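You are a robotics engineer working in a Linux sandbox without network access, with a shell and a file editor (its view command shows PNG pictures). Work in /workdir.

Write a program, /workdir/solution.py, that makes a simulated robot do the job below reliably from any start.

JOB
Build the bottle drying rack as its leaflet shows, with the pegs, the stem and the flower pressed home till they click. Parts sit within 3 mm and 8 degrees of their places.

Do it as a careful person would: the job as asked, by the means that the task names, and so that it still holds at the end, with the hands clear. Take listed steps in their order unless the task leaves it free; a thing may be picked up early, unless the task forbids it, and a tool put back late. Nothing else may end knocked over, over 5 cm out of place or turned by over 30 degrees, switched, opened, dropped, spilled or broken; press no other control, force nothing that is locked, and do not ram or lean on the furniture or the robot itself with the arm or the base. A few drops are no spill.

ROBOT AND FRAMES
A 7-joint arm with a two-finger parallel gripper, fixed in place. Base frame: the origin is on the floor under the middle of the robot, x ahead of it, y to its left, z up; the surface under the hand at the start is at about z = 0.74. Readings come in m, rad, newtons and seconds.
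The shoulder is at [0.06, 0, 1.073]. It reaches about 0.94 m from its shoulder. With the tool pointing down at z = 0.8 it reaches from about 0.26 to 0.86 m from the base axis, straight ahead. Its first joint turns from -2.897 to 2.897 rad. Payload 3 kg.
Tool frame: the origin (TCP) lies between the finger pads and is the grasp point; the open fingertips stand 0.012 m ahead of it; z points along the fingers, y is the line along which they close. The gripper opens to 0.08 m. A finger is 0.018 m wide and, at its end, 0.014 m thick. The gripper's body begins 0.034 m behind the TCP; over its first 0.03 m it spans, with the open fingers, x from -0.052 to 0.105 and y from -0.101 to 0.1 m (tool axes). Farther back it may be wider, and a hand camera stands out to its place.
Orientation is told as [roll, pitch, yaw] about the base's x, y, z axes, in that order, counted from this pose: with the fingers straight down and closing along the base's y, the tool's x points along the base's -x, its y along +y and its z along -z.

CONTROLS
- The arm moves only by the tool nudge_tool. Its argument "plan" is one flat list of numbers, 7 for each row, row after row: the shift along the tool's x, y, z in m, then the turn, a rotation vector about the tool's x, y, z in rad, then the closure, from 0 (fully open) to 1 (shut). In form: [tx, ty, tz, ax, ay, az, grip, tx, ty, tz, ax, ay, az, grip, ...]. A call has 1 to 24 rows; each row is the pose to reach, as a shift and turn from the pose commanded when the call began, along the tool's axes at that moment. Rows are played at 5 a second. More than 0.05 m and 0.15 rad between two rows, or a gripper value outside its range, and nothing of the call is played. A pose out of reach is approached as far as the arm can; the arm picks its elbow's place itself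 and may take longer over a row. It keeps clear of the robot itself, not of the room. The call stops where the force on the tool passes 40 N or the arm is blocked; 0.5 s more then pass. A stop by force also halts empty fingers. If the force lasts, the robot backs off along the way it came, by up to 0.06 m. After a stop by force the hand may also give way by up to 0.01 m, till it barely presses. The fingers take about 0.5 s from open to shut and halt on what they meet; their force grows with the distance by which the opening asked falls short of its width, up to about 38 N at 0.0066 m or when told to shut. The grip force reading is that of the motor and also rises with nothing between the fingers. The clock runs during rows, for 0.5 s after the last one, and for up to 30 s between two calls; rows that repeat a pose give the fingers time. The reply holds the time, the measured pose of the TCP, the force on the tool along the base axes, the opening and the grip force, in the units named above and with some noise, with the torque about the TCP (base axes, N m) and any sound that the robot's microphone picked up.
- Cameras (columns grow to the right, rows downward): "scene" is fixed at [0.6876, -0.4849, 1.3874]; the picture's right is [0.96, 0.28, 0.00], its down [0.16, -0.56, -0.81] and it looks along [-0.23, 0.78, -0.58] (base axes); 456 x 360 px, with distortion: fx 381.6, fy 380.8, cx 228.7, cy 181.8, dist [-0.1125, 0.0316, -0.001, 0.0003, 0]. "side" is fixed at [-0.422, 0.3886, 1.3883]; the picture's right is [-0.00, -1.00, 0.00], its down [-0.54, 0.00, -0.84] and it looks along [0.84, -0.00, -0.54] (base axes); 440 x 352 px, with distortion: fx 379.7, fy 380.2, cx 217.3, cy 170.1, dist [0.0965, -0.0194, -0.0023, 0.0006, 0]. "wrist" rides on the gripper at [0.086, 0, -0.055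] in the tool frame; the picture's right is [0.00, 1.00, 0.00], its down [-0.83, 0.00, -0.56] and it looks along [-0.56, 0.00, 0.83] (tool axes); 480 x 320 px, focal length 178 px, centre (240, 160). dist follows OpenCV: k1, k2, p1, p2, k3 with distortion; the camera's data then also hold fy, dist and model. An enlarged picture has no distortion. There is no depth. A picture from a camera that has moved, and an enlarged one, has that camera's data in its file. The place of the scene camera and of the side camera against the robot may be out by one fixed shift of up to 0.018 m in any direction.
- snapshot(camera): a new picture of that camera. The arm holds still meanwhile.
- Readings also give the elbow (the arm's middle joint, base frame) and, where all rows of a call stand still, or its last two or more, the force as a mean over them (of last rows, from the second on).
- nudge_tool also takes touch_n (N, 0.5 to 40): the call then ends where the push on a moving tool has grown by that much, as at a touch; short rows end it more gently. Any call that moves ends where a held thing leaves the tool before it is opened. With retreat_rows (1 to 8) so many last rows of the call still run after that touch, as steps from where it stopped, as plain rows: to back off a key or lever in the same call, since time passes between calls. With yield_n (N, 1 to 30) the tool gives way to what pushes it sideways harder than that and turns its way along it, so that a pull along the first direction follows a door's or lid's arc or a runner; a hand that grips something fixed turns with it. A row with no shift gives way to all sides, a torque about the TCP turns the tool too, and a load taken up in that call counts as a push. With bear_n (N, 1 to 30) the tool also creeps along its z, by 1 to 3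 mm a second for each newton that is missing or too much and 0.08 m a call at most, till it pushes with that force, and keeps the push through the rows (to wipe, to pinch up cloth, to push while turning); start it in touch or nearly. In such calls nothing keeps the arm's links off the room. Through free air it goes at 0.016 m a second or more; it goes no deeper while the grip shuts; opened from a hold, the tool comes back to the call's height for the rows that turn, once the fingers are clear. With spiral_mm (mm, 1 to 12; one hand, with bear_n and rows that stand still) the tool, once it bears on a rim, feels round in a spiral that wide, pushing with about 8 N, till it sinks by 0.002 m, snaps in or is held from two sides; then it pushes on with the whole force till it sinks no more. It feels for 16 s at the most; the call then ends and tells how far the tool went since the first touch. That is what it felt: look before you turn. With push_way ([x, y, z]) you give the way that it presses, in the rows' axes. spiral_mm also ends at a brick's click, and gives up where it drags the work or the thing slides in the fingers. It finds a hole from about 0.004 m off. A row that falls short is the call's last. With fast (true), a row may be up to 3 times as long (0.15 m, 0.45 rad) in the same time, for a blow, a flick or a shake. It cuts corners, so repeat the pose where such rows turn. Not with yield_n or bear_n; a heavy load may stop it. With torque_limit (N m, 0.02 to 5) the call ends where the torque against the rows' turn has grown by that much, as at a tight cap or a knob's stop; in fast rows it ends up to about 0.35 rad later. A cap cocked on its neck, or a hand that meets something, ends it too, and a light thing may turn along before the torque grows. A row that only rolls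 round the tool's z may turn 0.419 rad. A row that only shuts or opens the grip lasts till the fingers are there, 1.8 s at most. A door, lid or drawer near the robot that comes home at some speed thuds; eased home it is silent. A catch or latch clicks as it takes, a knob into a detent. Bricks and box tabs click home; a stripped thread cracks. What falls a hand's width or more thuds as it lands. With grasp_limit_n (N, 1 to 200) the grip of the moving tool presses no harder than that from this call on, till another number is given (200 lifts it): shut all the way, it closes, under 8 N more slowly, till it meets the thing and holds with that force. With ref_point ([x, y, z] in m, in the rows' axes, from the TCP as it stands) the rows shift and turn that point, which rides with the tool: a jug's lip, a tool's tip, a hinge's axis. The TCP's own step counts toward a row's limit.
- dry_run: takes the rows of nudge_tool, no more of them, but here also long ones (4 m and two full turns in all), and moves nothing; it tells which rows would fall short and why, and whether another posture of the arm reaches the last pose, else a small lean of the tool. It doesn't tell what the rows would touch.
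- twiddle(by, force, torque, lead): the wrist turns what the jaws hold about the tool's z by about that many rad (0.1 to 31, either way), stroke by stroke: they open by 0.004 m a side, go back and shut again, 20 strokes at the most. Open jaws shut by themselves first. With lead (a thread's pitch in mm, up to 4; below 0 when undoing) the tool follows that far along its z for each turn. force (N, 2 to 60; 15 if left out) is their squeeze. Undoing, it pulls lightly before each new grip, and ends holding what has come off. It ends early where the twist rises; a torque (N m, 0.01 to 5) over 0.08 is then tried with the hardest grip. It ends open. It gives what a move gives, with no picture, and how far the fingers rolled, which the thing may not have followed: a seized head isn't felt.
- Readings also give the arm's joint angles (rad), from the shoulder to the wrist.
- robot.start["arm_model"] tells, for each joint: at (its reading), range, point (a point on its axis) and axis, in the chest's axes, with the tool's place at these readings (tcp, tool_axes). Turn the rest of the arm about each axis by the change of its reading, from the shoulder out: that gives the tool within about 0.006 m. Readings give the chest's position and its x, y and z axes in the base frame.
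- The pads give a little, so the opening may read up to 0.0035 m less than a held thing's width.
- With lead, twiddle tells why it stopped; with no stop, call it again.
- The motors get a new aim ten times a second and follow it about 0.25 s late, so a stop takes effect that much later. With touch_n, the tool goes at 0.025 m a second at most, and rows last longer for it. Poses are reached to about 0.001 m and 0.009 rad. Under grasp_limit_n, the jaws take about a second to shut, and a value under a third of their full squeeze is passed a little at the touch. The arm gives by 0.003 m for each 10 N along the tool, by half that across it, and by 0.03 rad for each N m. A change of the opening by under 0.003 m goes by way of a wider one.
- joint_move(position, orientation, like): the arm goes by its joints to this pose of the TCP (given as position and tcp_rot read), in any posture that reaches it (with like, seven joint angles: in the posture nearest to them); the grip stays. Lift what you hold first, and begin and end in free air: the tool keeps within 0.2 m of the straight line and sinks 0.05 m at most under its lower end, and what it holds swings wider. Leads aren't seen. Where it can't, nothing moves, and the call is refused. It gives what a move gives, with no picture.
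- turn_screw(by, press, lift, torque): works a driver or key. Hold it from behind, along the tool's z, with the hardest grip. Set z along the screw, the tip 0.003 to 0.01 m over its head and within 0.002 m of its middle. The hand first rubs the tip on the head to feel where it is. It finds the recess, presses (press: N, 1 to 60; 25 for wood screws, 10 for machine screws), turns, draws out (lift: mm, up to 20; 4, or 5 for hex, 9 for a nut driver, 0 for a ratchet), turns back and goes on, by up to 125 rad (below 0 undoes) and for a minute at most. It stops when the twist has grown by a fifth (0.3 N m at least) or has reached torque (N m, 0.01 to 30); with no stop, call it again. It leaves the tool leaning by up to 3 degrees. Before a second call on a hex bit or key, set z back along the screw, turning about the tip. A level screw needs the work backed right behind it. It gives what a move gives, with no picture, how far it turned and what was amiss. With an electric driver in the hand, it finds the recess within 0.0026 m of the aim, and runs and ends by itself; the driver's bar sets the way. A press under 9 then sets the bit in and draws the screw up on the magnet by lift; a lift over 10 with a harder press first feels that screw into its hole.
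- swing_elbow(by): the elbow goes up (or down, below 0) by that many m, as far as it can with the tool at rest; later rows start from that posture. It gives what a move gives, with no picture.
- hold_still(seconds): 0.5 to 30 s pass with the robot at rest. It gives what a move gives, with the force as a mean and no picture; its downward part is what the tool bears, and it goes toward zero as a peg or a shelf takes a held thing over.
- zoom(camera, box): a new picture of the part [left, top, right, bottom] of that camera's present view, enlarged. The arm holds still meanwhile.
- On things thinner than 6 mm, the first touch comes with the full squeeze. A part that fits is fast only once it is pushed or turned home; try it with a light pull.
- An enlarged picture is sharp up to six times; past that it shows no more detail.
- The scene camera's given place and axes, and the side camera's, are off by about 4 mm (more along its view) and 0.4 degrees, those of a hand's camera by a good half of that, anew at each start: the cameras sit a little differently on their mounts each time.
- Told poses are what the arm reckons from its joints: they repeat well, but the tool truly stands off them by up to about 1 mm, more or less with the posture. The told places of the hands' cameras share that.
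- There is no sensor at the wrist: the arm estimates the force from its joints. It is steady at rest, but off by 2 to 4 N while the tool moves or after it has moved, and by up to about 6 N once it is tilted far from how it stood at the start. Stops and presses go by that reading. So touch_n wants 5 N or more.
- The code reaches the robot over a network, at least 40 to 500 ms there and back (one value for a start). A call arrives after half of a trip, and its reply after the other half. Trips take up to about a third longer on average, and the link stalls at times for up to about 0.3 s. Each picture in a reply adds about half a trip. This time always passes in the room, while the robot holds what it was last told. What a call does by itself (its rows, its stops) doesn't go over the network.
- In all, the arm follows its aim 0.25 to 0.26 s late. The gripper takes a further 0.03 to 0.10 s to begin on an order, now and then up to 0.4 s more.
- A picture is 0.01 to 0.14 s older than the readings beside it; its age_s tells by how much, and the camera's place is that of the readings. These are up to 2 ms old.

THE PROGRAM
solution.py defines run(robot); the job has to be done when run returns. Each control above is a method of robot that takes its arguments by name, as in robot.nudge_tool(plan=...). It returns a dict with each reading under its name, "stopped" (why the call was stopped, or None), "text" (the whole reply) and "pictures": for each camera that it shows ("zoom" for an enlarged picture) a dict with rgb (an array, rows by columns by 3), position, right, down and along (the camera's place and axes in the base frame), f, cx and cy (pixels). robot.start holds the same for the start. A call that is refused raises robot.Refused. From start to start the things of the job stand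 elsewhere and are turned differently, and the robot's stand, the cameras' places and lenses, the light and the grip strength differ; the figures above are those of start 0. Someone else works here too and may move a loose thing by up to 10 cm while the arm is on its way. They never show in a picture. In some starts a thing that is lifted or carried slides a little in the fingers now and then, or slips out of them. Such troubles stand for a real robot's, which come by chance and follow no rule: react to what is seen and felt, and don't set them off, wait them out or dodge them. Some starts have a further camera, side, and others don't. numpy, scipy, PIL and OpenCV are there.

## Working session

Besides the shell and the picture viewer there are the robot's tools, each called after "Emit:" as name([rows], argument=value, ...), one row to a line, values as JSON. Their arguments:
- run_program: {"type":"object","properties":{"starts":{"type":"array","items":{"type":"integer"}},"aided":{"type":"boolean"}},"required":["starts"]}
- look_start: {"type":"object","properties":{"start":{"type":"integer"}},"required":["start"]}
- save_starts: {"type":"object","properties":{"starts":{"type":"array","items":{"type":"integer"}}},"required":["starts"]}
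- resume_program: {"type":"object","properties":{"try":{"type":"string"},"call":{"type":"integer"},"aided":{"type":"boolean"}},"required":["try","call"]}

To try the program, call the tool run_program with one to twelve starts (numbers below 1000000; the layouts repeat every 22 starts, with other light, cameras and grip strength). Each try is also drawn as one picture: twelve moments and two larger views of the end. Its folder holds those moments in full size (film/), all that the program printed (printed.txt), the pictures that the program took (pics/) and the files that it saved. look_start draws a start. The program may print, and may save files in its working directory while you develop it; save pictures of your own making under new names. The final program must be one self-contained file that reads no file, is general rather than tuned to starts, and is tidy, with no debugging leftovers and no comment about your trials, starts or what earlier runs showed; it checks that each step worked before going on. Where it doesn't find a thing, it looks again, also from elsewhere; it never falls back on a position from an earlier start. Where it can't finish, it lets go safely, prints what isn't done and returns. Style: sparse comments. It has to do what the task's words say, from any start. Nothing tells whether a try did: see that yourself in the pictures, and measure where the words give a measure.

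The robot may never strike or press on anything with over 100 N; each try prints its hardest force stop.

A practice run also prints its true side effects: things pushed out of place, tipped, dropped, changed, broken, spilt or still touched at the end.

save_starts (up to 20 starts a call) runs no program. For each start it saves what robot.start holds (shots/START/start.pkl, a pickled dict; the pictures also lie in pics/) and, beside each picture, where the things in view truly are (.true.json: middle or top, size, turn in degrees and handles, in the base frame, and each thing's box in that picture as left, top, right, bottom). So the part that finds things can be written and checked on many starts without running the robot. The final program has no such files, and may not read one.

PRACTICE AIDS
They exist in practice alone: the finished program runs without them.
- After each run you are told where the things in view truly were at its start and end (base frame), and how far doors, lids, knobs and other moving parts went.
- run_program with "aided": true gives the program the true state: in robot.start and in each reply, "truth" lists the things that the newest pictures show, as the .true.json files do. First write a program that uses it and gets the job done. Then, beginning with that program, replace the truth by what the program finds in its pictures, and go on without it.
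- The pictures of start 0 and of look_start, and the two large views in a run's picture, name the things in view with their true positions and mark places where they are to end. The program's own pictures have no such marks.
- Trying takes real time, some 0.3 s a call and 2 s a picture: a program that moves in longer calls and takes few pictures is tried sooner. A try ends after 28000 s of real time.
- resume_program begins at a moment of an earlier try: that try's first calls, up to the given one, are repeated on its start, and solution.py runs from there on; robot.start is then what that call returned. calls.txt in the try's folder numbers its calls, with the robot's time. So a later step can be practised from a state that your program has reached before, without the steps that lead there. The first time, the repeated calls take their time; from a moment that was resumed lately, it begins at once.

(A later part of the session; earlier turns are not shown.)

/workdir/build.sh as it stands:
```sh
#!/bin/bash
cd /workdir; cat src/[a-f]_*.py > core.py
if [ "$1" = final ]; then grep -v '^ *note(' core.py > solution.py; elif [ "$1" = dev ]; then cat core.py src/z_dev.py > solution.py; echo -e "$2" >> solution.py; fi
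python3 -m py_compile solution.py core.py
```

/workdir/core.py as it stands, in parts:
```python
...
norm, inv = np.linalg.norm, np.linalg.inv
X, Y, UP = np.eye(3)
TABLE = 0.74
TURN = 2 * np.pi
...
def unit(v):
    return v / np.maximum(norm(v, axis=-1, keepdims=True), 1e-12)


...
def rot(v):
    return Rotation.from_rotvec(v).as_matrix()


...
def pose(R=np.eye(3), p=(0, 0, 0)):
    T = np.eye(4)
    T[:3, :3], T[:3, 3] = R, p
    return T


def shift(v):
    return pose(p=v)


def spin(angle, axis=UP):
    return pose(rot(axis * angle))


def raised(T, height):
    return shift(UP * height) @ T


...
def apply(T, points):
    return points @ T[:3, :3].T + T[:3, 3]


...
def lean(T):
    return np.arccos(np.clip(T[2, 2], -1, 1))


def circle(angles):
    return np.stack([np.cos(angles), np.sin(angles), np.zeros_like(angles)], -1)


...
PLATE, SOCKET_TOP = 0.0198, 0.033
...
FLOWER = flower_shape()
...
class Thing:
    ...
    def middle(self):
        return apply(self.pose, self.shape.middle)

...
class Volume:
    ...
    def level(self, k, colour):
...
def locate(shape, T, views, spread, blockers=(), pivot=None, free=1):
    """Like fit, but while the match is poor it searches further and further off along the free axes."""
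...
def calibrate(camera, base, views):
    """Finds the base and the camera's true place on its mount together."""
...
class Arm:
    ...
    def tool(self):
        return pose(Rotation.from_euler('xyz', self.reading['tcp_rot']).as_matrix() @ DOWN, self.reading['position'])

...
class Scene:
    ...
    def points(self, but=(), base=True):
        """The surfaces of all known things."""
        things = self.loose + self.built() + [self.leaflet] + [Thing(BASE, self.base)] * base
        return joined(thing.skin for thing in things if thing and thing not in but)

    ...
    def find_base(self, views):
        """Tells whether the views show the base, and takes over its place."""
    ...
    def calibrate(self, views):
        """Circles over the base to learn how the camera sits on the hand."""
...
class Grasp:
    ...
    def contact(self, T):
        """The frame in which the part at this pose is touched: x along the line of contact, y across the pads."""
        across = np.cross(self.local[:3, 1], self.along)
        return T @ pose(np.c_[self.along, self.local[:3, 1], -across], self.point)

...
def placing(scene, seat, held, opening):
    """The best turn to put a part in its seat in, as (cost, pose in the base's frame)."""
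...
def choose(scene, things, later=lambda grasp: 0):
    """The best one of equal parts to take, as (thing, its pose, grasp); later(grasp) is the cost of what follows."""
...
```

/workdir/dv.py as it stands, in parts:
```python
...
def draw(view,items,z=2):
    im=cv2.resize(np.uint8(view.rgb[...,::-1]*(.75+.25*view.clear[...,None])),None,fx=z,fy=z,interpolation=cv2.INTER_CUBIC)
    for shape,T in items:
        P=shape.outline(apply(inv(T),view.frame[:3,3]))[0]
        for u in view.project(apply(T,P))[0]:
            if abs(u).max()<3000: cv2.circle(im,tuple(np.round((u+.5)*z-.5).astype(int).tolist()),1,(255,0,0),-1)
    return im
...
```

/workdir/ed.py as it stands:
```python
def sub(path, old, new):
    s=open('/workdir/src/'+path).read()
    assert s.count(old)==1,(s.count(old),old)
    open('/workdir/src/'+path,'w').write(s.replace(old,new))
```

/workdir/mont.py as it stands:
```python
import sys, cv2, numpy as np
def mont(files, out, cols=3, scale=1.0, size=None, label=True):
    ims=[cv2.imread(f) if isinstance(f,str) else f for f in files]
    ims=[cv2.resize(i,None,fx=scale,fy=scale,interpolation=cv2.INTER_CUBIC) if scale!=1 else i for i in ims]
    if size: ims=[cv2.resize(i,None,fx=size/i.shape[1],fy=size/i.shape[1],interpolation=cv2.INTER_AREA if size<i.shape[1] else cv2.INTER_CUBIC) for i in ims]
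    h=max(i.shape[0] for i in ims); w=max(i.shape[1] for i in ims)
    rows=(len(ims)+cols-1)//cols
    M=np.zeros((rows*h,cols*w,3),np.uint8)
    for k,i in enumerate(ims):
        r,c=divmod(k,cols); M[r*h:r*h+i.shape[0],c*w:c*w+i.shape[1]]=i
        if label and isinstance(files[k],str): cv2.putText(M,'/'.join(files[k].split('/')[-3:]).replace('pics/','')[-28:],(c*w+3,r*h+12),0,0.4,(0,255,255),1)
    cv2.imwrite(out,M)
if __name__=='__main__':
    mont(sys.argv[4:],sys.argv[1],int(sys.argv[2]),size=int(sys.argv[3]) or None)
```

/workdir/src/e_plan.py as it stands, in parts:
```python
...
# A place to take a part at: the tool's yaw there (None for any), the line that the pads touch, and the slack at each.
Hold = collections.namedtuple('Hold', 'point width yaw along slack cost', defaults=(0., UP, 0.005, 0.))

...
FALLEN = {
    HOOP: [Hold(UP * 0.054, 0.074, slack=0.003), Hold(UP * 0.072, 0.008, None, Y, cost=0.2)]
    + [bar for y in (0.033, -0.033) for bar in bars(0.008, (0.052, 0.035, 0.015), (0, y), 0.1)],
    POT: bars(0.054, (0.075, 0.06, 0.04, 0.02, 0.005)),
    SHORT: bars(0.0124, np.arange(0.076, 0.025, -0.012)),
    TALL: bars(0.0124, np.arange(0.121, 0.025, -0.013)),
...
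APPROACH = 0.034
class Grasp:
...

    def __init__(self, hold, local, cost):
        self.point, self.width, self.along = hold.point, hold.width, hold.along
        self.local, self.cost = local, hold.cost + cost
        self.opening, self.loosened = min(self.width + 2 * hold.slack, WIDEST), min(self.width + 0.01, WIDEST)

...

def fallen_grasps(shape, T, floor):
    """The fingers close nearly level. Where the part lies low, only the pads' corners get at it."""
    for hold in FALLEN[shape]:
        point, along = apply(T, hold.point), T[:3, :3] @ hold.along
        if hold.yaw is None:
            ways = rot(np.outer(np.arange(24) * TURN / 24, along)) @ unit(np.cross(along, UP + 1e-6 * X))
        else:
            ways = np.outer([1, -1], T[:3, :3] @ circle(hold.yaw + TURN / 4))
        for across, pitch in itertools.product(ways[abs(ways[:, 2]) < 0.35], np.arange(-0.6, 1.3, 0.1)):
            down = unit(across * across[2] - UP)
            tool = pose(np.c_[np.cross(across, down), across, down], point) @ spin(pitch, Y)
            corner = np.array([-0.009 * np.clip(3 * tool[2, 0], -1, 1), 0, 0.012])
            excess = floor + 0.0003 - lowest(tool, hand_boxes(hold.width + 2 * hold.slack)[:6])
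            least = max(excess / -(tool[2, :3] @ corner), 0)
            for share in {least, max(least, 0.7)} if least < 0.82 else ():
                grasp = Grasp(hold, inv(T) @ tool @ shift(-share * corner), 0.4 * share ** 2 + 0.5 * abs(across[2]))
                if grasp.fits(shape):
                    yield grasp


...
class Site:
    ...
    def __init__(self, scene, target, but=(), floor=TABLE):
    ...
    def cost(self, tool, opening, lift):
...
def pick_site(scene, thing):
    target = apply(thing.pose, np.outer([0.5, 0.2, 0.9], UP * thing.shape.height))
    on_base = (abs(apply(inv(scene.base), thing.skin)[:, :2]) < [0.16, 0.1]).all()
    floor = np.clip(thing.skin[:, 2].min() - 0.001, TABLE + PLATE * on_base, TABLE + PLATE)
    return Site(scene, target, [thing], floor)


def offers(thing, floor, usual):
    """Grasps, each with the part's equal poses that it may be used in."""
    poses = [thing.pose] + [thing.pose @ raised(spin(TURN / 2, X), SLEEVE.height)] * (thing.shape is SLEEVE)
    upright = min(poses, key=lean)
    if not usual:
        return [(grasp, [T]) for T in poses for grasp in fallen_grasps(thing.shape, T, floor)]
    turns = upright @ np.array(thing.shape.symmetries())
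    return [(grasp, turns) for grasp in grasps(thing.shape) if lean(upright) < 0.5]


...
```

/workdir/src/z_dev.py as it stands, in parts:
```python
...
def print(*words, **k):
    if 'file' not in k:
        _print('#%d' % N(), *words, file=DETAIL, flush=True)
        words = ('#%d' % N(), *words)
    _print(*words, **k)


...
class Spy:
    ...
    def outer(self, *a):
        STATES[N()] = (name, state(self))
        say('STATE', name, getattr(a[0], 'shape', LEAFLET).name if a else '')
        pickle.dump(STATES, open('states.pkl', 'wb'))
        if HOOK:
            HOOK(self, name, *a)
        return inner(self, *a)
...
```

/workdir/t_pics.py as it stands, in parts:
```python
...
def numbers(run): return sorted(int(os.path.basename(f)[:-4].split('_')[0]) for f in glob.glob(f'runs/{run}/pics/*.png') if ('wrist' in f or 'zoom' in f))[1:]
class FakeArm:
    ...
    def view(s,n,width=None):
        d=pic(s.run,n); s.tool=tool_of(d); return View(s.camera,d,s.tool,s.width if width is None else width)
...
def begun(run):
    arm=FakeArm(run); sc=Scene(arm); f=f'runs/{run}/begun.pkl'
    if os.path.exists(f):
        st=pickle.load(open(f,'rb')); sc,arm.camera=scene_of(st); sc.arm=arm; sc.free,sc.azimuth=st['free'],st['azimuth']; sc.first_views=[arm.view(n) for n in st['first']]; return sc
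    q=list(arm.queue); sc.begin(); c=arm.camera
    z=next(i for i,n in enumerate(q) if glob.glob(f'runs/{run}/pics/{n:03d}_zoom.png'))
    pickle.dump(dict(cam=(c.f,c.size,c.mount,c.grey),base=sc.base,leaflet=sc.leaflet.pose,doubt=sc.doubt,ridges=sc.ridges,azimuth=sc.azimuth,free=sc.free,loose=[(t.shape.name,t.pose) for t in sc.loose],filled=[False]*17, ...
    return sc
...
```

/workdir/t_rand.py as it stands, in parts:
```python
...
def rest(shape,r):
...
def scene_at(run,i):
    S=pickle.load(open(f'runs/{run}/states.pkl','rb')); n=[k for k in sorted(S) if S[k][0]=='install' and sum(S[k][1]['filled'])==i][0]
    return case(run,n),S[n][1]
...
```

```bash
cd /workdir && kill -- -$(cat /tmp/bash_jobs.1000/1c65191605c4/pid) 2>/dev/null; cp -r src old/src_035 && python3 - <<'EOF'
from ed import sub
sub('e_plan.py','''    def __init__(self, hold, local, cost):
        self.point, self.width, self.along = hold.point, hold.width, hold.along
''','''    def __init__(self, hold, local, cost):
        self.point, self.width, self.along = hold.point, hold.width, hold.along
        self.least = hold.least or self.width - 0.0035
''')
sub('e_plan.py','''Hold = collections.namedtuple('Hold', 'point width yaw along slack cost', defaults=(0., UP, 0.005, 0.))''',
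'''Hold = collections.namedtuple('Hold', 'point width yaw along slack cost least', defaults=(0., UP, 0.005, 0., None))''')
sub('e_plan.py','''def fallen_grasps(shape, T, floor):
    """The fingers close nearly level. Where the part lies low, only the pads' corners get at it."""
    for hold in FALLEN[shape]:
        point, along = apply(T, hold.point), T[:3, :3] @ hold.along
        if hold.yaw is None:
            ways = rot(np.outer(np.arange(24) * TURN / 24, along)) @ unit(np.cross(along, UP + 1e-6 * X))
        else:
            ways = np.outer([1, -1], T[:3, :3] @ circle(hold.yaw + TURN / 4))
        for across, pitch in itertools.product(ways[abs(ways[:, 2]) < 0.35], np.arange(-0.6, 1.3, 0.1)):
''','''def fallen_holds(shape, T):
    """Holds, each with the ways in which the fingers may close on it."""
    for hold in FALLEN[shape]:
        along = T[:3, :3] @ hold.along
        if hold.yaw is None:
            ways = rot(np.outer(np.arange(24) * TURN / 24, along)) @ unit(np.cross(along, UP + 1e-6 * X))
        else:
            ways = np.outer([1, -1], T[:3, :3] @ circle(hold.yaw + TURN / 4))
        yield hold, ways[abs(ways[:, 2]) < 0.35]


def rough_holds(shape, T):
    """Holds from any side, in which the part swings round as the fingers close."""
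    skin, least = apply(T, shape.skin), min(hold.width for hold in FALLEN[shape]) / 2
    spots = [shape.middle] if shape is FLOWER else [hold.point for hold in FALLEN[shape]]
    for spot, across in itertools.product(apply(T, np.array(spots)), circle(np.arange(12) * TURN / 24)):
        beside = np.cross(across, UP)
        span = (skin - spot)[abs((skin - spot) @ beside) < 0.012] @ across
        point = apply(inv(T), spot + across * (span.min() + span.max()) / 2)
        if np.ptp(span) < 0.06:
            hold = Hold(point, np.ptp(span) + 0.001, along=beside @ T[:3, :3], cost=10 * np.ptp(span), least=least)
            yield hold, np.outer([1, -1], rot(beside * 0) @ across)


def fallen_grasps(shape, T, floor, holds):
    """The fingers close nearly level. Where the part lies low, only the pads' corners get at it."""
    for hold, ways in holds(shape, T):
        point = apply(T, hold.point)
        for across, pitch in itertools.product(ways, np.arange(-0.6, 1.3, 0.1)):
''')
sub('e_plan.py','fallen_grasps(thing.shape, T, floor)]','fallen_grasps(thing.shape, T, floor, fallen_holds)]')
EOF
./build.sh; cat > t_rand2.py <<'EOF'
from t_rand import *
from t_why import why
def sample(r,choices=None,sig=.04):
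    runs=['028_start%d'%s for s in (77,78,79,84,86,87)]+['026_start%d'%s for s in (29,36,37,38,39,41)]
    i=r.choice(choices) if choices else r.integers(17); run=r.choice(runs); sc,st=scene_at(run,i); seat=sc.seats[i]; shape=seat.shape
    a,b=st['held'][3][:3,3],(sc.base@seat.local)[:3,3]; others=sc.points(); tree=cKDTree(others[others[:,2]>.762])
    for _ in range(200):
        T=rest(shape,r); p=a+(b-a)*r.uniform()+r.normal(size=3)*sig; T=shift(p-apply(T,shape.middle))@T; sk=apply(T,shape.skin)
        on=(abs(apply(inv(sc.base),sk)[:,:2])<[.16,.1]).all(1)
        if on.any() and not on.all(): continue
        T=raised(T,TABLE+PLATE*on.all()+.002*r.uniform(0,2)*(not on.all())-sk[:,2].min()); th=Thing(shape,T)
        if tree.query(th.skin)[0].min()>.003: break
    sc.loose.append(th); return sc,th,seat,run,on.all()
def feas(sc,th,holds,first=False):
    site=pick_site(sc,th); best=np.inf
    for g in fallen_grasps(th.shape,th.pose,site.floor,holds):
        best=min(best,site.cost(th.pose@g.local,g.opening,APPROACH))
        if best<.6: break
    return best
if __name__=='__main__':
    r=np.random.default_rng(int(sys.argv[1])); C=Counter(); bad=[]
    for it in range(int(sys.argv[2])):
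        sc,th,seat,run,on=sample(r,eval(sys.argv[3]) if len(sys.argv)>3 else None); t0=time.time()
        a=feas(sc,th,fallen_holds); b=feas(sc,th,rough_holds) if a>1.2 else 0
        res='ok' if a<1.2 else 'tight' if a<9 else 'rough' if b<9 else 'NONE'
        C[th.shape.name,res]+=1
        if a>1.2: print(it,run,th.shape.name,'base' if on else 'table','lean %.0f'%np.degrees(lean(th.pose)),'%.2f %.2f'%(a,b),apply(inv(sc.base),th.middle).round(3),'r %.2f'%norm(th.middle[:2]),'%.0fs'%(time.time()-t0),flush=True)
    print(sorted(C.items()))
EOF
(timeout 500 python3 t_rand2.py 1 120 "[16]" > v/r1.txt &  timeout 500 python3 t_rand2.py 2 120 > v/r2.txt; wait); cat v/r1.txt v/r2.txt
```

```text
8 028_start86 flower base lean 68 inf inf [-0.098 -0.052  0.036] r 0.47 8s
16 026_start29 flower table lean 68 inf 0.37 [-0.294 -0.202  0.018] r 0.91 1s
21 026_start36 flower base lean 164 inf inf [-0.135  0.065  0.032] r 0.51 10s
23 026_start36 flower base lean 68 inf inf [0.027 0.014 0.036] r 0.55 8s
29 026_start41 flower table lean 68 inf 0.56 [-0.097 -0.14   0.018] r 0.55 1s
33 026_start36 flower base lean 68 inf inf [ 0.012 -0.     0.036] r 0.56 8s
43 026_start29 flower table lean 68 inf inf [-0.32  -0.234  0.019] r 0.93 1s
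50 026_start39 flower table lean 68 inf 0.50 [-0.182  0.023  0.02 ] r 0.63 2s
54 026_start36 flower base lean 68 inf inf [0.093 0.038 0.036] r 0.53 5s
55 026_start29 flower base lean 68 inf inf [-0.064 -0.05   0.036] r 0.69 7s
62 026_start29 flower base lean 164 inf inf [-0.093  0.017  0.033] r 0.73 9s
64 026_start38 flower base lean 164 inf inf [-0.134  0.071  0.033] r 0.69 9s
65 028_start86 flower base lean 68 inf inf [-0.137 -0.045  0.036] r 0.47 7s
68 026_start41 flower table lean 164 inf inf [-0.158 -0.131  0.016] r 0.61 8s
72 028_start78 flower base lean 68 inf inf [-0.127  0.077  0.036] r 0.64 7s
74 026_start41 flower base lean 164 inf inf [-0.034 -0.052  0.033] r 0.47 11s
76 026_start36 flower base lean 164 inf inf [0.039 0.024 0.032] r 0.54 10s
94 028_start86 flower base lean 68 inf inf [-0.091  0.024  0.036] r 0.54 8s
96 028_start86 flower base lean 68 inf inf [-0.08   0.079  0.036] r 0.60 7s
102 026_start39 flower base lean 164 inf inf [-0.059  0.023  0.032] r 0.63 11s
103 026_start38 flower base lean 164 inf inf [-0.06   0.016  0.033] r 0.62 11s
105 028_start86 flower base lean 68 inf inf [-0.005 -0.054  0.035] r 0.49 8s
107 028_start86 flower base lean 68 inf inf [-0.038 -0.049  0.035] r 0.48 7s
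109 028_start86 flower base lean 68 inf inf [-0.069  0.043  0.036] r 0.56 8s
110 028_start78 flower base lean 68 inf inf [-0.076  0.057  0.036] r 0.62 8s
114 026_start29 flower table lean 68 inf 1.03 [-0.296 -0.291  0.019] r 0.92 1s
116 026_start36 flower base lean 68 inf inf [ 0.037 -0.079  0.036] r 0.64 6s
118 028_start86 flower base lean 68 inf inf [-0.077 -0.045  0.036] r 0.48 8s
[(('flower', 'NONE'), 24), (('flower', 'ok'), 92), (('flower', 'rough'), 4)]
5 028_start84 short peg table lean 92 inf 0.84 [ 0.223 -0.002  0.01 ] r 0.69 7s
10 026_start36 hoop table lean 90 inf 0.65 [0.242 0.102 0.005] r 0.52 6s
12 028_start77 short peg table lean 92 inf 0.39 [-0.174 -0.192  0.012] r 0.49 1s
41 028_start78 short peg table lean 92 inf inf [ 0.27  -0.041  0.009] r 0.65 8s
43 028_start78 tall peg table lean 91 inf 0.58 [0.182 0.049 0.011] r 0.68 6s
57 028_start84 short peg table lean 92 inf 0.59 [0.241 0.037 0.01 ] r 0.74 5s
85 028_start78 short peg table lean 92 1.61 1.52 [ 0.39  -0.09   0.011] r 0.69 5s
90 028_start86 short peg table lean 92 1.61 1.24 [ 0.431 -0.094  0.01 ] r 0.73 5s
95 026_start29 short peg table lean 92 inf inf [0.183 0.297 0.009] r 0.63 8s
97 026_start38 pot table lean 90 inf inf [0.252 0.057 0.031] r 0.70 5s
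107 026_start41 short peg base lean 92 inf 0.88 [ 0.037 -0.003  0.029] r 0.39 12s
117 028_start86 flower table lean 68 inf 0.60 [-0.026 -0.133  0.018] r 0.40 3s
[(('flower', 'ok'), 8), (('flower', 'rough'), 1), (('hoop', 'ok'), 38), (('hoop', 'rough'), 1), (('narrow ring', 'ok'), 8), (('pot', 'NONE'), 1), (('pot', 'ok'), 4), (('short peg', 'NONE'), 2), (('short peg', 'ok'), 10), (('short peg', 'rough'), 4), (('short peg', 'tight'), 2), (('sleeve', 'ok'), 5), (('stem', 'ok'), 5), (('tall peg', 'ok'), 24), (('tall peg', 'rough'), 1), (('wide ring', 'ok'), 6)]
```

```bash
cd /workdir && diff <(cat old/src_035/e_plan.py) src/e_plan.py; head -c 300 solution.py
```

```text
6c6
< Hold = collections.namedtuple('Hold', 'point width yaw along slack cost', defaults=(0., UP, 0.005, 0.))
---
> Hold = collections.namedtuple('Hold', 'point width yaw along slack cost least', defaults=(0., UP, 0.005, 0., None))
53a54
>         self.least = hold.least or self.width - 0.0035
88,89c89,90
< def fallen_grasps(shape, T, floor):
<     """The fingers close nearly level. Where the part lies low, only the pads' corners get at it."""
---
> def fallen_holds(shape, T):
>     """Holds, each with the ways in which the fingers may close on it."""
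91c92
<         point, along = apply(T, hold.point), T[:3, :3] @ hold.along
---
>         along = T[:3, :3] @ hold.along
96c97,117
<         for across, pitch in itertools.product(ways[abs(ways[:, 2]) < 0.35], np.arange(-0.6, 1.3, 0.1)):
---
>         yield hold, ways[abs(ways[:, 2]) < 0.35]
> 
> 
> def rough_holds(shape, T):
>     """Holds from any side, in which the part swings round as the fingers close."""
>     skin, least = apply(T, shape.skin), min(hold.width for hold in FALLEN[shape]) / 2
>     spots = [shape.middle] if shape is FLOWER else [hold.point for hold in FALLEN[shape]]
>     for spot, across in itertools.product(apply(T, np.array(spots)), circle(np.arange(12) * TURN / 24)):
>         beside = np.cross(across, UP)
>         span = (skin - spot)[abs((skin - spot) @ beside) < 0.012] @ across
>         point = apply(inv(T), spot + across * (span.min() + span.max()) / 2)
>         if np.ptp(span) < 0.06:
>             hold = Hold(point, np.ptp(span) + 0.001, along=beside @ T[:3, :3], cost=10 * np.ptp(span), least=least)
>             yield hold, np.outer([1, -1], rot(beside * 0) @ across)
> 
> 
> def fallen_grasps(shape, T, floor, holds):
>     """The fingers close nearly level. Where the part lies low, only the pads' corners get at it."""
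>     for hold, ways in holds(shape, T):
>         point = apply(T, hold.point)
>         for across, pitch in itertools.product(ways, np.arange(-0.6, 1.3, 0.1)):
223c244
<         return [(grasp, [T]) for T in poses for grasp in fallen_grasps(thing.shape, T, floor)]
---
>         return [(grasp, [T]) for T in poses for grasp in fallen_grasps(thing.shape, T, floor, fallen_holds)]
import numpy as np
def run(robot):
    def show(tag, r):
        print(tag, r['position'], r['tcp_rot'], r['joint angles'], r['ft_force'], r['stopped'], [l for l in r['text'].split('\n') if 'reach' in l or 'short' in l or 'limit' in l])
    show('start', robot.start)
    def go(d, n=2, **k):
       
```

```bash
cd /workdir && cat > t_rand3.py <<'EOF'
from t_rand2 import *
r=np.random.default_rng(1); C=Counter(); ims=[]
bad=[8,21,23,33,43,54,55,62,64,65,68,72,74,76,94,96,102,103,105,107,109,110,116,118]
for it in range(120):
    sc,th,seat,run,on=sample(r,[16])
    if it not in bad[int(sys.argv[1])::2]: continue
    out=[]
    for rm in ([5],range(5),range(6),[0,1,2,3,4,5,13,14,15]):
        for i,s in enumerate(sc.seats[:16]): s.filled=i not in rm
        a=feas(sc,th,fallen_holds); a=a if a<9 else feas(sc,th,rough_holds)+10; out.append(round(a,2))
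        if a<20: break
    print(it,'lean %.0f'%np.degrees(lean(th.pose)),apply(inv(sc.base),th.middle).round(3),out,flush=True)
EOF
(timeout 500 python3 t_rand3.py 0 > v/r1.txt &  timeout 500 python3 t_rand3.py 1 > v/r2.txt; wait); sort -n v/r1.txt v/r2.txt
```

```text
8 lean 68 [-0.098 -0.052  0.036] [inf, np.float64(10.42)]
21 lean 164 [-0.135  0.065  0.032] [inf, inf, inf, np.float64(1.11)]
23 lean 68 [0.027 0.014 0.036] [inf, inf, inf, np.float64(10.47)]
33 lean 68 [ 0.012 -0.     0.036] [inf, inf, np.float64(11.0)]
43 lean 68 [-0.32  -0.234  0.019] [inf, inf, inf, inf]
54 lean 68 [0.093 0.038 0.036] [inf, inf, inf, inf]
55 lean 68 [-0.064 -0.05   0.036] [inf, np.float64(0.46)]
62 lean 164 [-0.093  0.017  0.033] [inf, inf, inf, np.float64(0.56)]
64 lean 164 [-0.134  0.071  0.033] [inf, inf, inf, np.float64(0.5)]
65 lean 68 [-0.137 -0.045  0.036] [inf, np.float64(10.59)]
68 lean 164 [-0.158 -0.131  0.016] [inf, np.float64(0.55)]
72 lean 68 [-0.127  0.077  0.036] [inf, inf, inf, inf]
74 lean 164 [-0.034 -0.052  0.033] [inf, np.float64(0.46)]
76 lean 164 [0.039 0.024 0.032] [inf, inf, inf, inf]
94 lean 68 [-0.091  0.024  0.036] [inf, inf, inf, np.float64(11.19)]
96 lean 68 [-0.08   0.079  0.036] [inf, inf, inf, np.float64(0.88)]
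102 lean 164 [-0.059  0.023  0.032] [inf, inf, inf, np.float64(0.56)]
103 lean 164 [-0.06   0.016  0.033] [inf, inf, inf, np.float64(0.4)]
105 lean 68 [-0.005 -0.054  0.035] [inf, np.float64(0.51)]
107 lean 68 [-0.038 -0.049  0.035] [inf, np.float64(0.72)]
109 lean 68 [-0.069  0.043  0.036] [inf, inf, inf, np.float64(10.67)]
110 lean 68 [-0.076  0.057  0.036] [inf, inf, inf, inf]
116 lean 68 [ 0.037 -0.079  0.036] [inf, np.float64(0.6)]
118 lean 68 [-0.077 -0.045  0.036] [inf, np.float64(10.4)]
```

```bash
cd /workdir && cat runs/033_start225/printed.txt runs/033_start230/printed.txt; ls runs/033_start225/pics | grep -E '^(41|42|43|44|45)' | grep png | tr '\n' ' '; python3 mont.py v/a.png 2 800 runs/033_start225/pics/412_wrist.png runs/033_start225/pics/423_wrist.png runs/033_start230/pics/255_wrist.png runs/033_start230/pics/267_wrist.png
```

```text
flower: the flower is not in the hand as it should be
flower: the flower is not in the hand as it should be
flower: the flower is not in the hand as it should be
flower: stopped in row 24: the held thing left the tool; the commanded pose is now the measured one
flower: no flower is within reach
flower: no flower is within reach
flower: no flower is within reach
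flower: no flower is within reach
flower: no flower is within reach
flower: no flower is within reach
flower: a flower had to be laid down elsewhere
flower: a flower had to be laid down elsewhere
flower: the grasp missed the flower
The rack is built.
short peg: stopped in row 11: the held thing left the tool; the commanded pose is now the measured one
short peg: the short peg is not in the hand as it should be
short peg: the short peg is not in the hand as it should be
The rack is built.
412_wrist.png 416_wrist.png 418_wrist.png 420_wrist.png 423_wrist.png 428_wrist.png 430_wrist.png 432_wrist.png 435_wrist.png 442_zoom.png 445_zoom.png 447_zoom.png 450_wrist.png 452_wrist.png 454_wrist.png 456_wrist.png 458_wrist.png 
```

View /workdir/v/a.png

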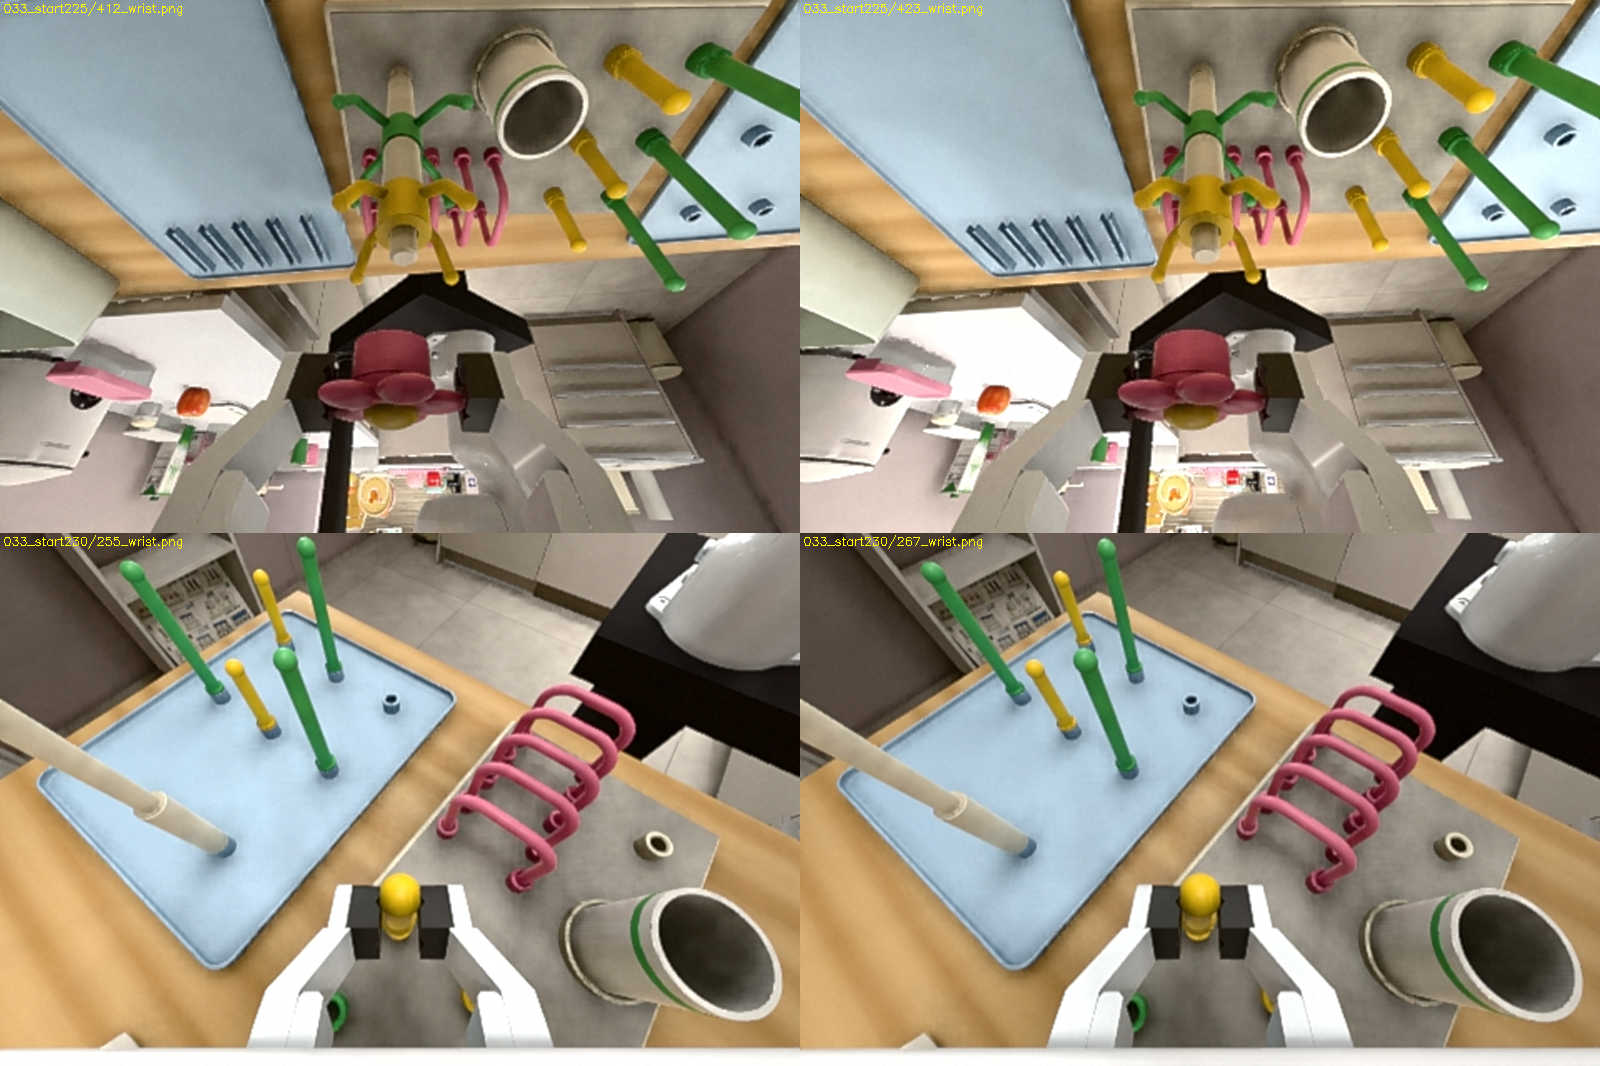

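```bash
cd /workdir && cat > t_h225.py <<'EOF'
from t_pics import *
run='033_start225'; sc=begun(run); arm=sc.arm
for s in sc.seats[:16]: s.filled=True
sc.loose=[t for t in sc.loose if t.shape is FLOWER]
seat=sc.seats[16]
th,T,g=choose(sc,sc.loose,lambda g: placing(sc,seat,inv(g.local),g.loosened)[0]); print(g.point,pitch(g),six(g.local))
ims=[]
for n in (412,423):
    v=arm.view(n,.039); tool=arm.tool; H=tool@inv(g.local)
    print('lean',np.degrees(lean(H)))
    T,q=fit(FLOWER,H,[v],[0.001, 0.0007, 0.001, 0.025, 0.025, 0.005],.003,(),g.contact(H)); print(q,six(inv(H)@T))
    T2,q=locate(FLOWER,H,[v],[0.001, 0.0007, 0.001, 0.025, 0.025, 0.005],(),g.contact(H),free=[1,0,1,1,1,4]); print(q,six(inv(H)@T2))
    ims+=[draw(v,[(FLOWER,A)],6)[1080:1680,1000:1800] for A in (H,T2)]
mont(ims,'v/a.png',2,size=800)
EOF
python3 t_h225.py
```

```text
[0.    0.    0.016] -0.3000000000000005 [   0.     0.    16.  2060.  2060.  -311.3]
lean 0.0
0.6904991075863823 [-1.3 -0.1  0.7 -9.4  6.2  0.4]
0.6899784785971933 [-1.3 -0.   0.7 -9.   6.8  0.4]
lean 0.0
0.6905592072503351 [-1.3 -0.   0.7 -8.8  6.4  0.2]
0.6915549196467354 [-1.3 -0.   0.7 -8.8  6.3  0.3]
```

View /workdir/v/a.png

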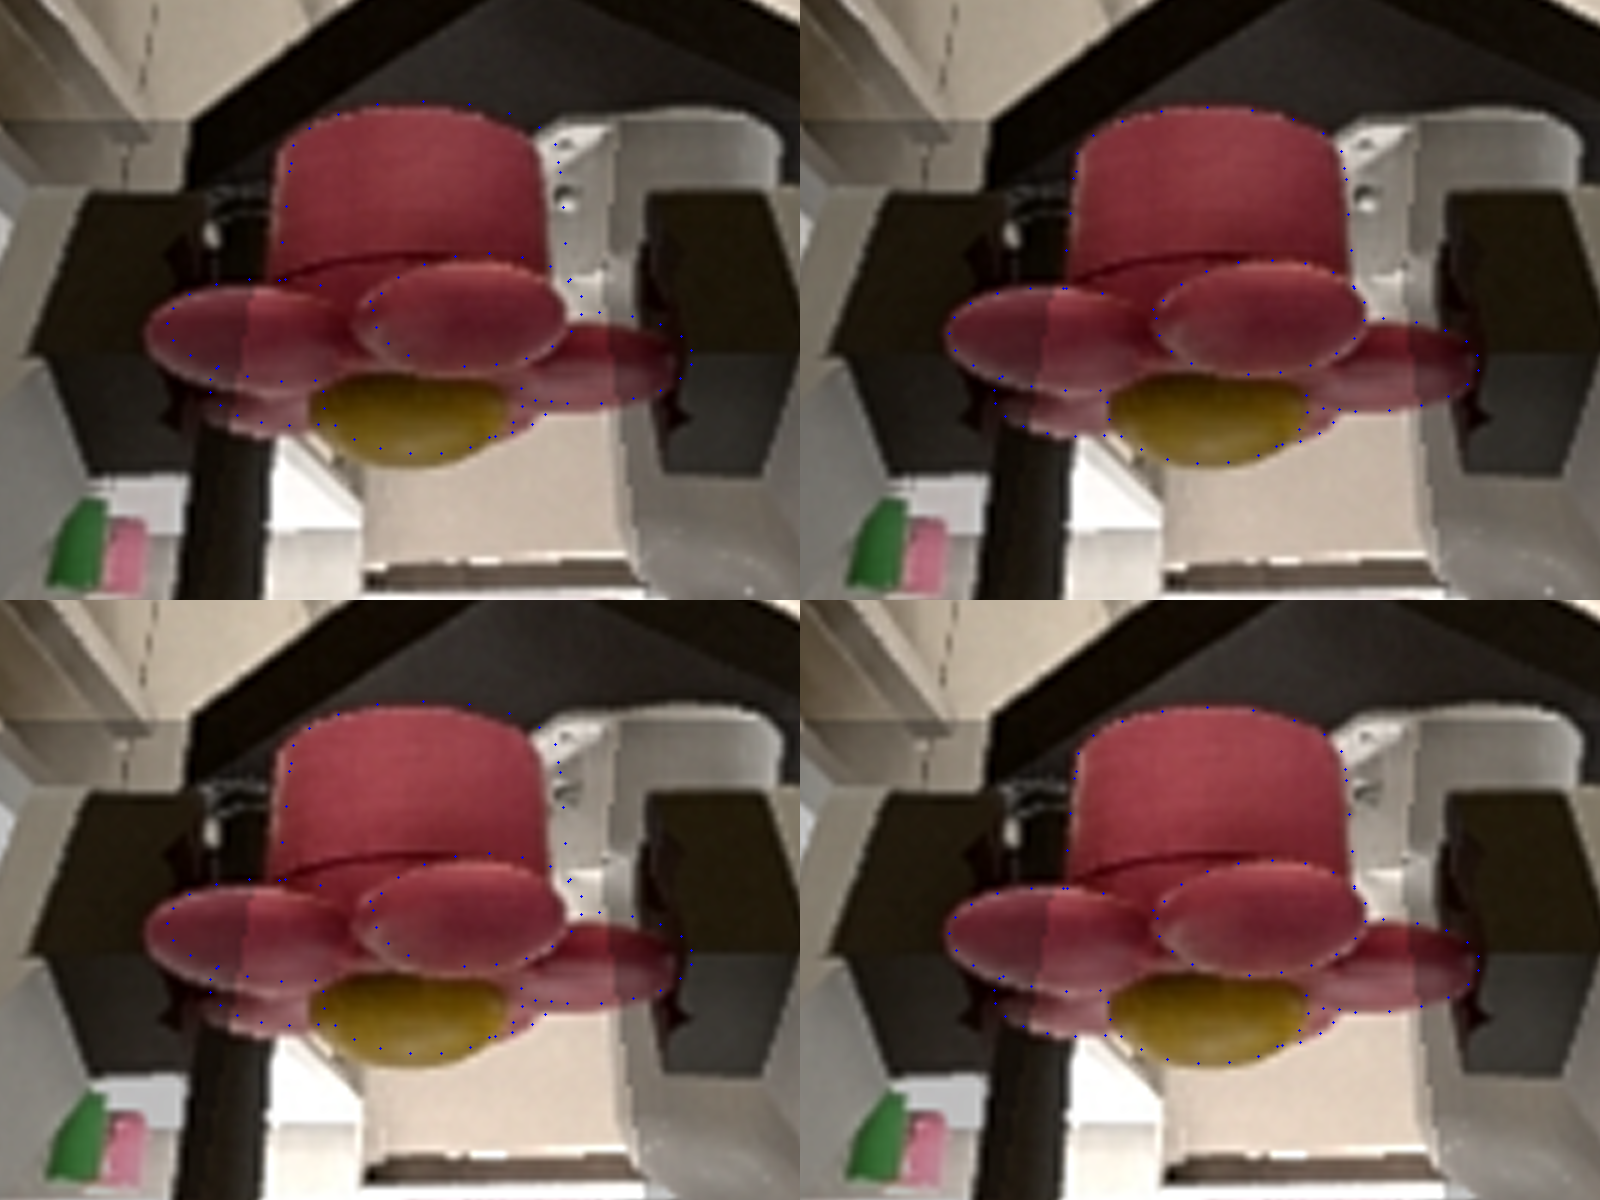

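```bash
cd /workdir && sed -n '400,416p' runs/033_start225/calls.txt | cut -c1-150; ls runs/033_start225/pics | grep -E '^(39|40)' | grep png | tr '\n' ' '; cat > t_h225.py <<'EOF'
from t_pics import *
run='033_start225'; sc=begun(run); arm=sc.arm
for s in sc.seats[:16]: s.filled=True
sc.loose=[t for t in sc.loose if t.shape is FLOWER]
seat=sc.seats[16]
th,T,g=choose(sc,sc.loose,lambda g: placing(sc,seat,inv(g.local),g.loosened)[0]); print(g.point,pitch(g),six(g.local),six(T))
q=[n for n in numbers(run) if n<412][-2:]; print(q)
V=[arm.view(n,g.opening) for n in q]; ims=[]
spread = [0.002, 0.002, 0.0015, 0.03, 0.03, 0.06]
P=T
for views in ([V[0]],[V[1]],V):
    P,ql=locate(FLOWER,P,views,spread,(),P); print(round(ql,2),six(inv(T)@P))
ims=[draw(V[1],[(FLOWER,A)],2) for A in (T,P)]
for a in np.arange(-3,4)*.2:
    A,ql=locate(FLOWER,T@spin(a),V,spread,(),T); print(round(a,1),round(ql,2),six(inv(T)@A))
mont(ims,'v/a.png',2,size=800)
EOF
python3 t_h225.py
```

```text
400 684.4 s nudge_tool
401 684.5 s zoom
402 686.1 s nudge_tool
403 691.2 s nudge_tool
404 691.3 s snapshot
405 693.5 s nudge_tool
406 693.5 s snapshot
407 695.6 s nudge_tool
408 695.6 s snapshot
409 697.4 s nudge_tool
410 697.5 s snapshot
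411 699.3 s nudge_tool
412 699.3 s snapshot
413 701.5 s nudge_tool
414 701.6 s snapshot
415 704.0 s nudge_tool
416 704.1 s snapshot
391_wrist.png 393_zoom.png 399_zoom.png 402_wrist.png 404_zoom.png [0.    0.    0.016] -0.3000000000000005 [   0.     0.    16.  2060.  2060.  -311.3] [  -15.7   635.2   741.2    46.3   -58.4 -2126.7]
[402, 404]
0.74 [ -0.   -0.4  -1.3 -23.3  -7.7  -1.7]
0.76 [ -0.4  -1.9  -1.5 -58.8 -10.3   2.7]
0.73 [ -0.4  -1.3  -1.3 -58.2 -10.9   2.6]
-0.6 0.73 [ -0.4  -1.2  -1.2 -58.1 -10.8   2.4]
-0.4 0.73 [ -0.4  -1.2  -1.2 -57.7 -11.    3. ]
-0.2 0.71 [ -0.4  -0.5  -0.9 -42.1  -4.5 -11.6]
0.0 0.72 [ -0.3  -0.8  -1.1 -49.3 -12.    3.7]
0.2 0.72 [ -0.3  -0.7  -1.  -47.7 -14.5   9.6]
0.4 0.73 [ -0.4  -1.2  -1.2 -57.9 -11.    3. ]
0.6 0.73 [ -0.4  -1.2  -1.2 -57.8 -11.    2.9]
```

View /workdir/v/a.png

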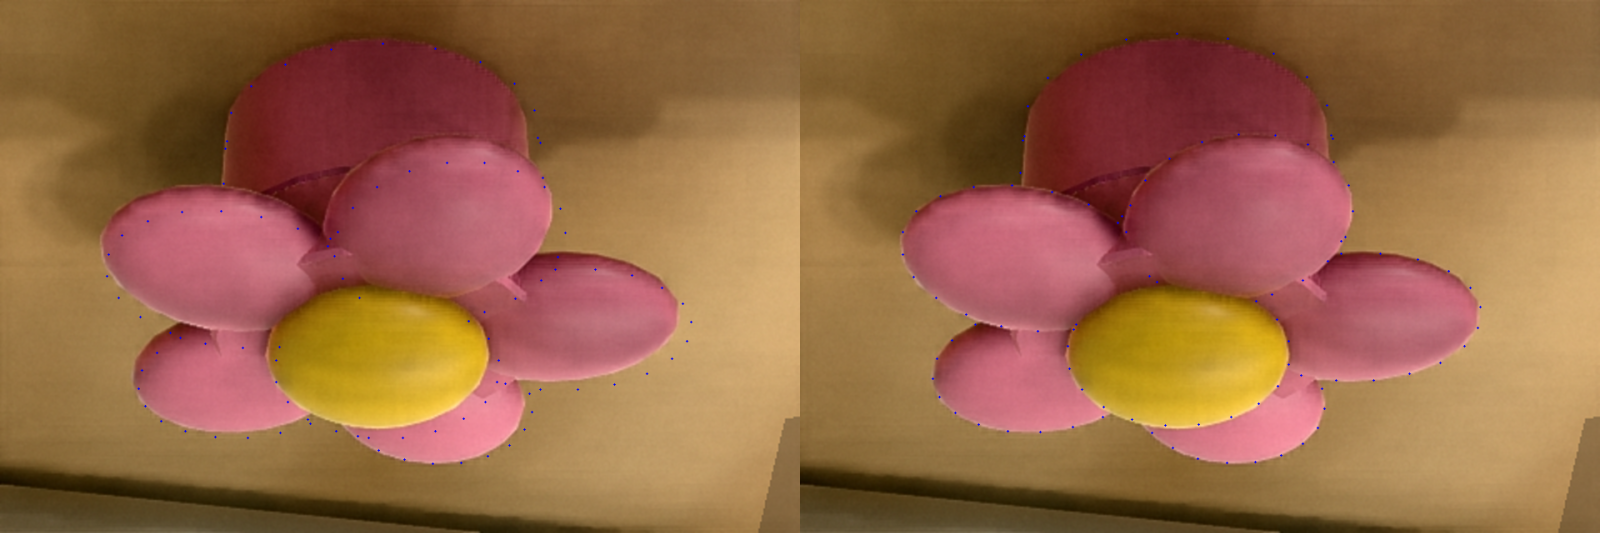

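```bash
cd /workdir && cat > t_h225.py <<'EOF'
from t_pics import *
run='033_start225'; sc=begun(run); arm=sc.arm
for s in sc.seats[:16]: s.filled=True
sc.loose=[t for t in sc.loose if t.shape is FLOWER]
seat=sc.seats[16]
th,T,g=choose(sc,sc.loose,lambda g: placing(sc,seat,inv(g.local),g.loosened)[0])
V=[arm.view(n,g.opening) for n in (402,404)]
for v in V: print('tool vs plan',six(inv(T@g.local)@v.tool))
spread = [0.002, 0.002, 0.0015, 0.03, 0.03, 0.06]
for k in range(4):
    P=T@spin(TURN/10*(-1)**k)
    for views in ([V[0]],[V[1]],V):
        P,ql=locate(FLOWER,P,views,spread,(),P); print(round(ql,2),six(inv(T)@P),end=' ')
    print()
for n in (412,423,435):
  for w in (.036,.038,.04):
    v=arm.view(n,w); tool=arm.tool
    for a in (0,TURN/2):
        H=tool@inv(g.local)@spin(a)
        T2,q=locate(FLOWER,H,[v],[0.001, 0.0007, 0.001, 0.025, 0.025, 0.005],(),g.contact(H),free=[1,0,1,1,1,4]); print(n,w,round(a),round(q,2),six(inv(H)@T2),end='  ')
    print()
for n in (412,423,435): print(six(inv(sc.base@seat.local)@arm.view(n).tool@inv(g.local)))
EOF
python3 t_h225.py
```

```text
tool vs plan [-15.7  -3.6 -90.7   6.9  -1.    9. ]
tool vs plan [ -0.4  -3.9 -33.1  -0.9 -24.1  10.6]
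0.76 [  0.1  -2.6  -3.2 -56.2 -16.8   2.7] 0.77 [ -0.4  -2.4  -1.7 -65.7 -10.5   2.8] 0.73 [ -0.4  -1.3  -1.3 -59.7 -10.5   2.5] 
0.76 [  0.1  -2.5  -3.1 -56.5 -14.    0.5] 0.77 [ -0.4  -2.4  -1.7 -65.6 -10.1   2.8] 0.73 [ -0.4  -1.4  -1.3 -59.8 -10.3   2. ] 
0.75 [  0.2  -2.3  -2.9 -52.5 -22.3   4. ] 0.77 [ -0.4  -2.3  -1.7 -64.9 -10.9   3.4] 0.73 [ -0.4  -1.3  -1.3 -59.6 -10.3   2.1] 
0.75 [    0.2    -2.3    -2.9   -32.1   -50.7 -1252. ] 0.77 [   -0.4    -2.3    -1.7   -48.9   -49.9 -1253. ] 0.73 [   -0.4    -1.3    -1.3   -44.5   -46.5 -1253.6] 
412 0.036 0 0.7 [-1.4 -0.   0.7 -9.   7.7  0.4]  412 0.036 3 0.5 [  1.4   0.2   0.5  10.1 -15.8  -0. ]  
412 0.038 0 0.69 [-1.3 -0.   0.7 -8.6  6.6  0.4]  412 0.038 3 0.49 [  1.4   0.2   0.5  10.5 -18.2  -0. ]  
412 0.04 0 0.69 [-1.3 -0.   0.7 -9.3  7.2  0.4]  412 0.04 3 0.5 [  1.5   0.3   0.5  12.1 -18.8   0.1]  
423 0.036 0 0.7 [-1.3  0.   0.7 -8.5  7.2  0.3]  423 0.036 3 0.49 [  1.3   0.2   0.5  10.5 -15.8  -0.1]  
423 0.038 0 0.69 [-1.3  0.   0.7 -8.5  6.2  0.3]  423 0.038 3 0.49 [  1.4   0.2   0.5  11.2 -17.   -0.1]  
423 0.04 0 0.69 [-1.3  0.   0.7 -8.5  6.1  0.3]  423 0.04 3 0.48 [  1.4   0.3   0.5  12.  -18.3  -0.1]  
435 0.036 0 0.7 [-1.3  0.1  0.7 -9.6  7.   0.4]  435 0.036 3 0.49 [  1.4   0.1   0.6  13.  -17.6  -0.1]  
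435 0.038 0 0.69 [-1.3  0.   0.7 -9.9  6.3  0.4]  435 0.038 3 0.48 [  1.4   0.1   0.5  13.  -17.9  -0.1]  
435 0.04 0 0.69 [-1.3  0.1  0.7 -9.4  6.5  0.4]  435 0.04 3 0.49 [  1.4   0.2   0.5  14.9 -19.9   0.1]  
[-2.9  1.2 50.2  4.1 -5.6 -5.7]
[-3.4  0.2 50.  -0.6 -2.4 -3.7]
[-3.6  0.3 49.9  3.3  1.8 -5.9]
```

```bash
cd /workdir && cat > t_cal2.py <<'EOF'
from t_pics import *
for run in sys.argv[1:]:
    sc=begun(run); print(run,'cached',six(sc.arm.camera.mount),six(sc.base))
    arm=sc.arm; q=numbers(run); z=[n for n in q if glob.glob(f'runs/{run}/pics/{n:03d}_zoom.png')][:6]
    for seed in range(4):
        core.rng=np.random.default_rng(seed); arm.camera.mount=np.eye(4); arm.camera.grey=np.array([1.07,1,.92])
        V=[arm.view(n) for n in q if n<z[0]][-9:]; sc.find_base(V); close=[arm.view(n) for n in z]
        B=calibrate(arm.camera,sc.base,close+V[5:])
        print('   ',six(arm.camera.mount),six(B),[round(fit(BASE,B,[v],[.0005]*6,.002)[1],2) for v in close],flush=True)
EOF
(python3 t_cal2.py 033_start225 > v/r1.txt & python3 t_cal2.py 033_start233 > v/r2.txt; wait); cat v/r1.txt v/r2.txt
```

```text
033_start225 cached [ 1.4  1.6  5.8 -0.6 -0.5  1.3] [ 431.6  346.4  740.    -0.9   -0.1 -893.2]
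    [ 1.4  1.6  5.8 -0.6 -0.5  1.3] [ 431.6  346.4  740.    -0.9   -0.1 -893.2] [np.float64(0.87), np.float64(0.87), np.float64(0.86), np.float64(0.87), np.float64(0.86), np.float64(0.87)]
    [ 1.4  1.6  5.8 -0.6 -0.5  1.3] [ 431.6  346.4  740.    -0.9   -0.1 -893.2] [np.float64(0.87), np.float64(0.87), np.float64(0.86), np.float64(0.87), np.float64(0.86), np.float64(0.87)]
    [ 1.4  1.6  5.8 -0.6 -0.5  1.3] [ 431.6  346.4  740.    -0.9   -0.1 -893.2] [np.float64(0.87), np.float64(0.87), np.float64(0.86), np.float64(0.87), np.float64(0.86), np.float64(0.87)]
    [ 1.4  1.6  5.8 -0.6 -0.5  1.3] [ 431.6  346.4  740.    -0.9   -0.1 -893.2] [np.float64(0.87), np.float64(0.87), np.float64(0.86), np.float64(0.87), np.float64(0.86), np.float64(0.87)]
033_start233 cached [-0.1  1.2  1.2  1.7 -5.1 -2.5] [415.  262.1 740.    1.8  -2.8 915.4]
    [-0.1  1.2  1.2  1.7 -5.1 -2.4] [415.  262.1 740.    1.8  -2.8 915.4] [np.float64(0.86), np.float64(0.85), np.float64(0.86), np.float64(0.83), np.float64(0.87), np.float64(0.86)]
    [-0.1  1.2  1.2  1.7 -5.1 -2.5] [415.  262.1 740.    1.8  -2.7 915.5] [np.float64(0.86), np.float64(0.85), np.float64(0.86), np.float64(0.83), np.float64(0.87), np.float64(0.86)]
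    [-0.1  1.2  1.2  1.7 -5.1 -2.5] [415.  262.1 740.    1.8  -2.7 915.5] [np.float64(0.86), np.float64(0.85), np.float64(0.86), np.float64(0.83), np.float64(0.87), np.float64(0.86)]
    [-0.1  1.2  1.2  1.7 -5.1 -2.5] [415.  262.1 740.    1.8  -2.7 915.5] [np.float64(0.86), np.float64(0.85), np.float64(0.86), np.float64(0.83), np.float64(0.87), np.float64(0.86)]
```

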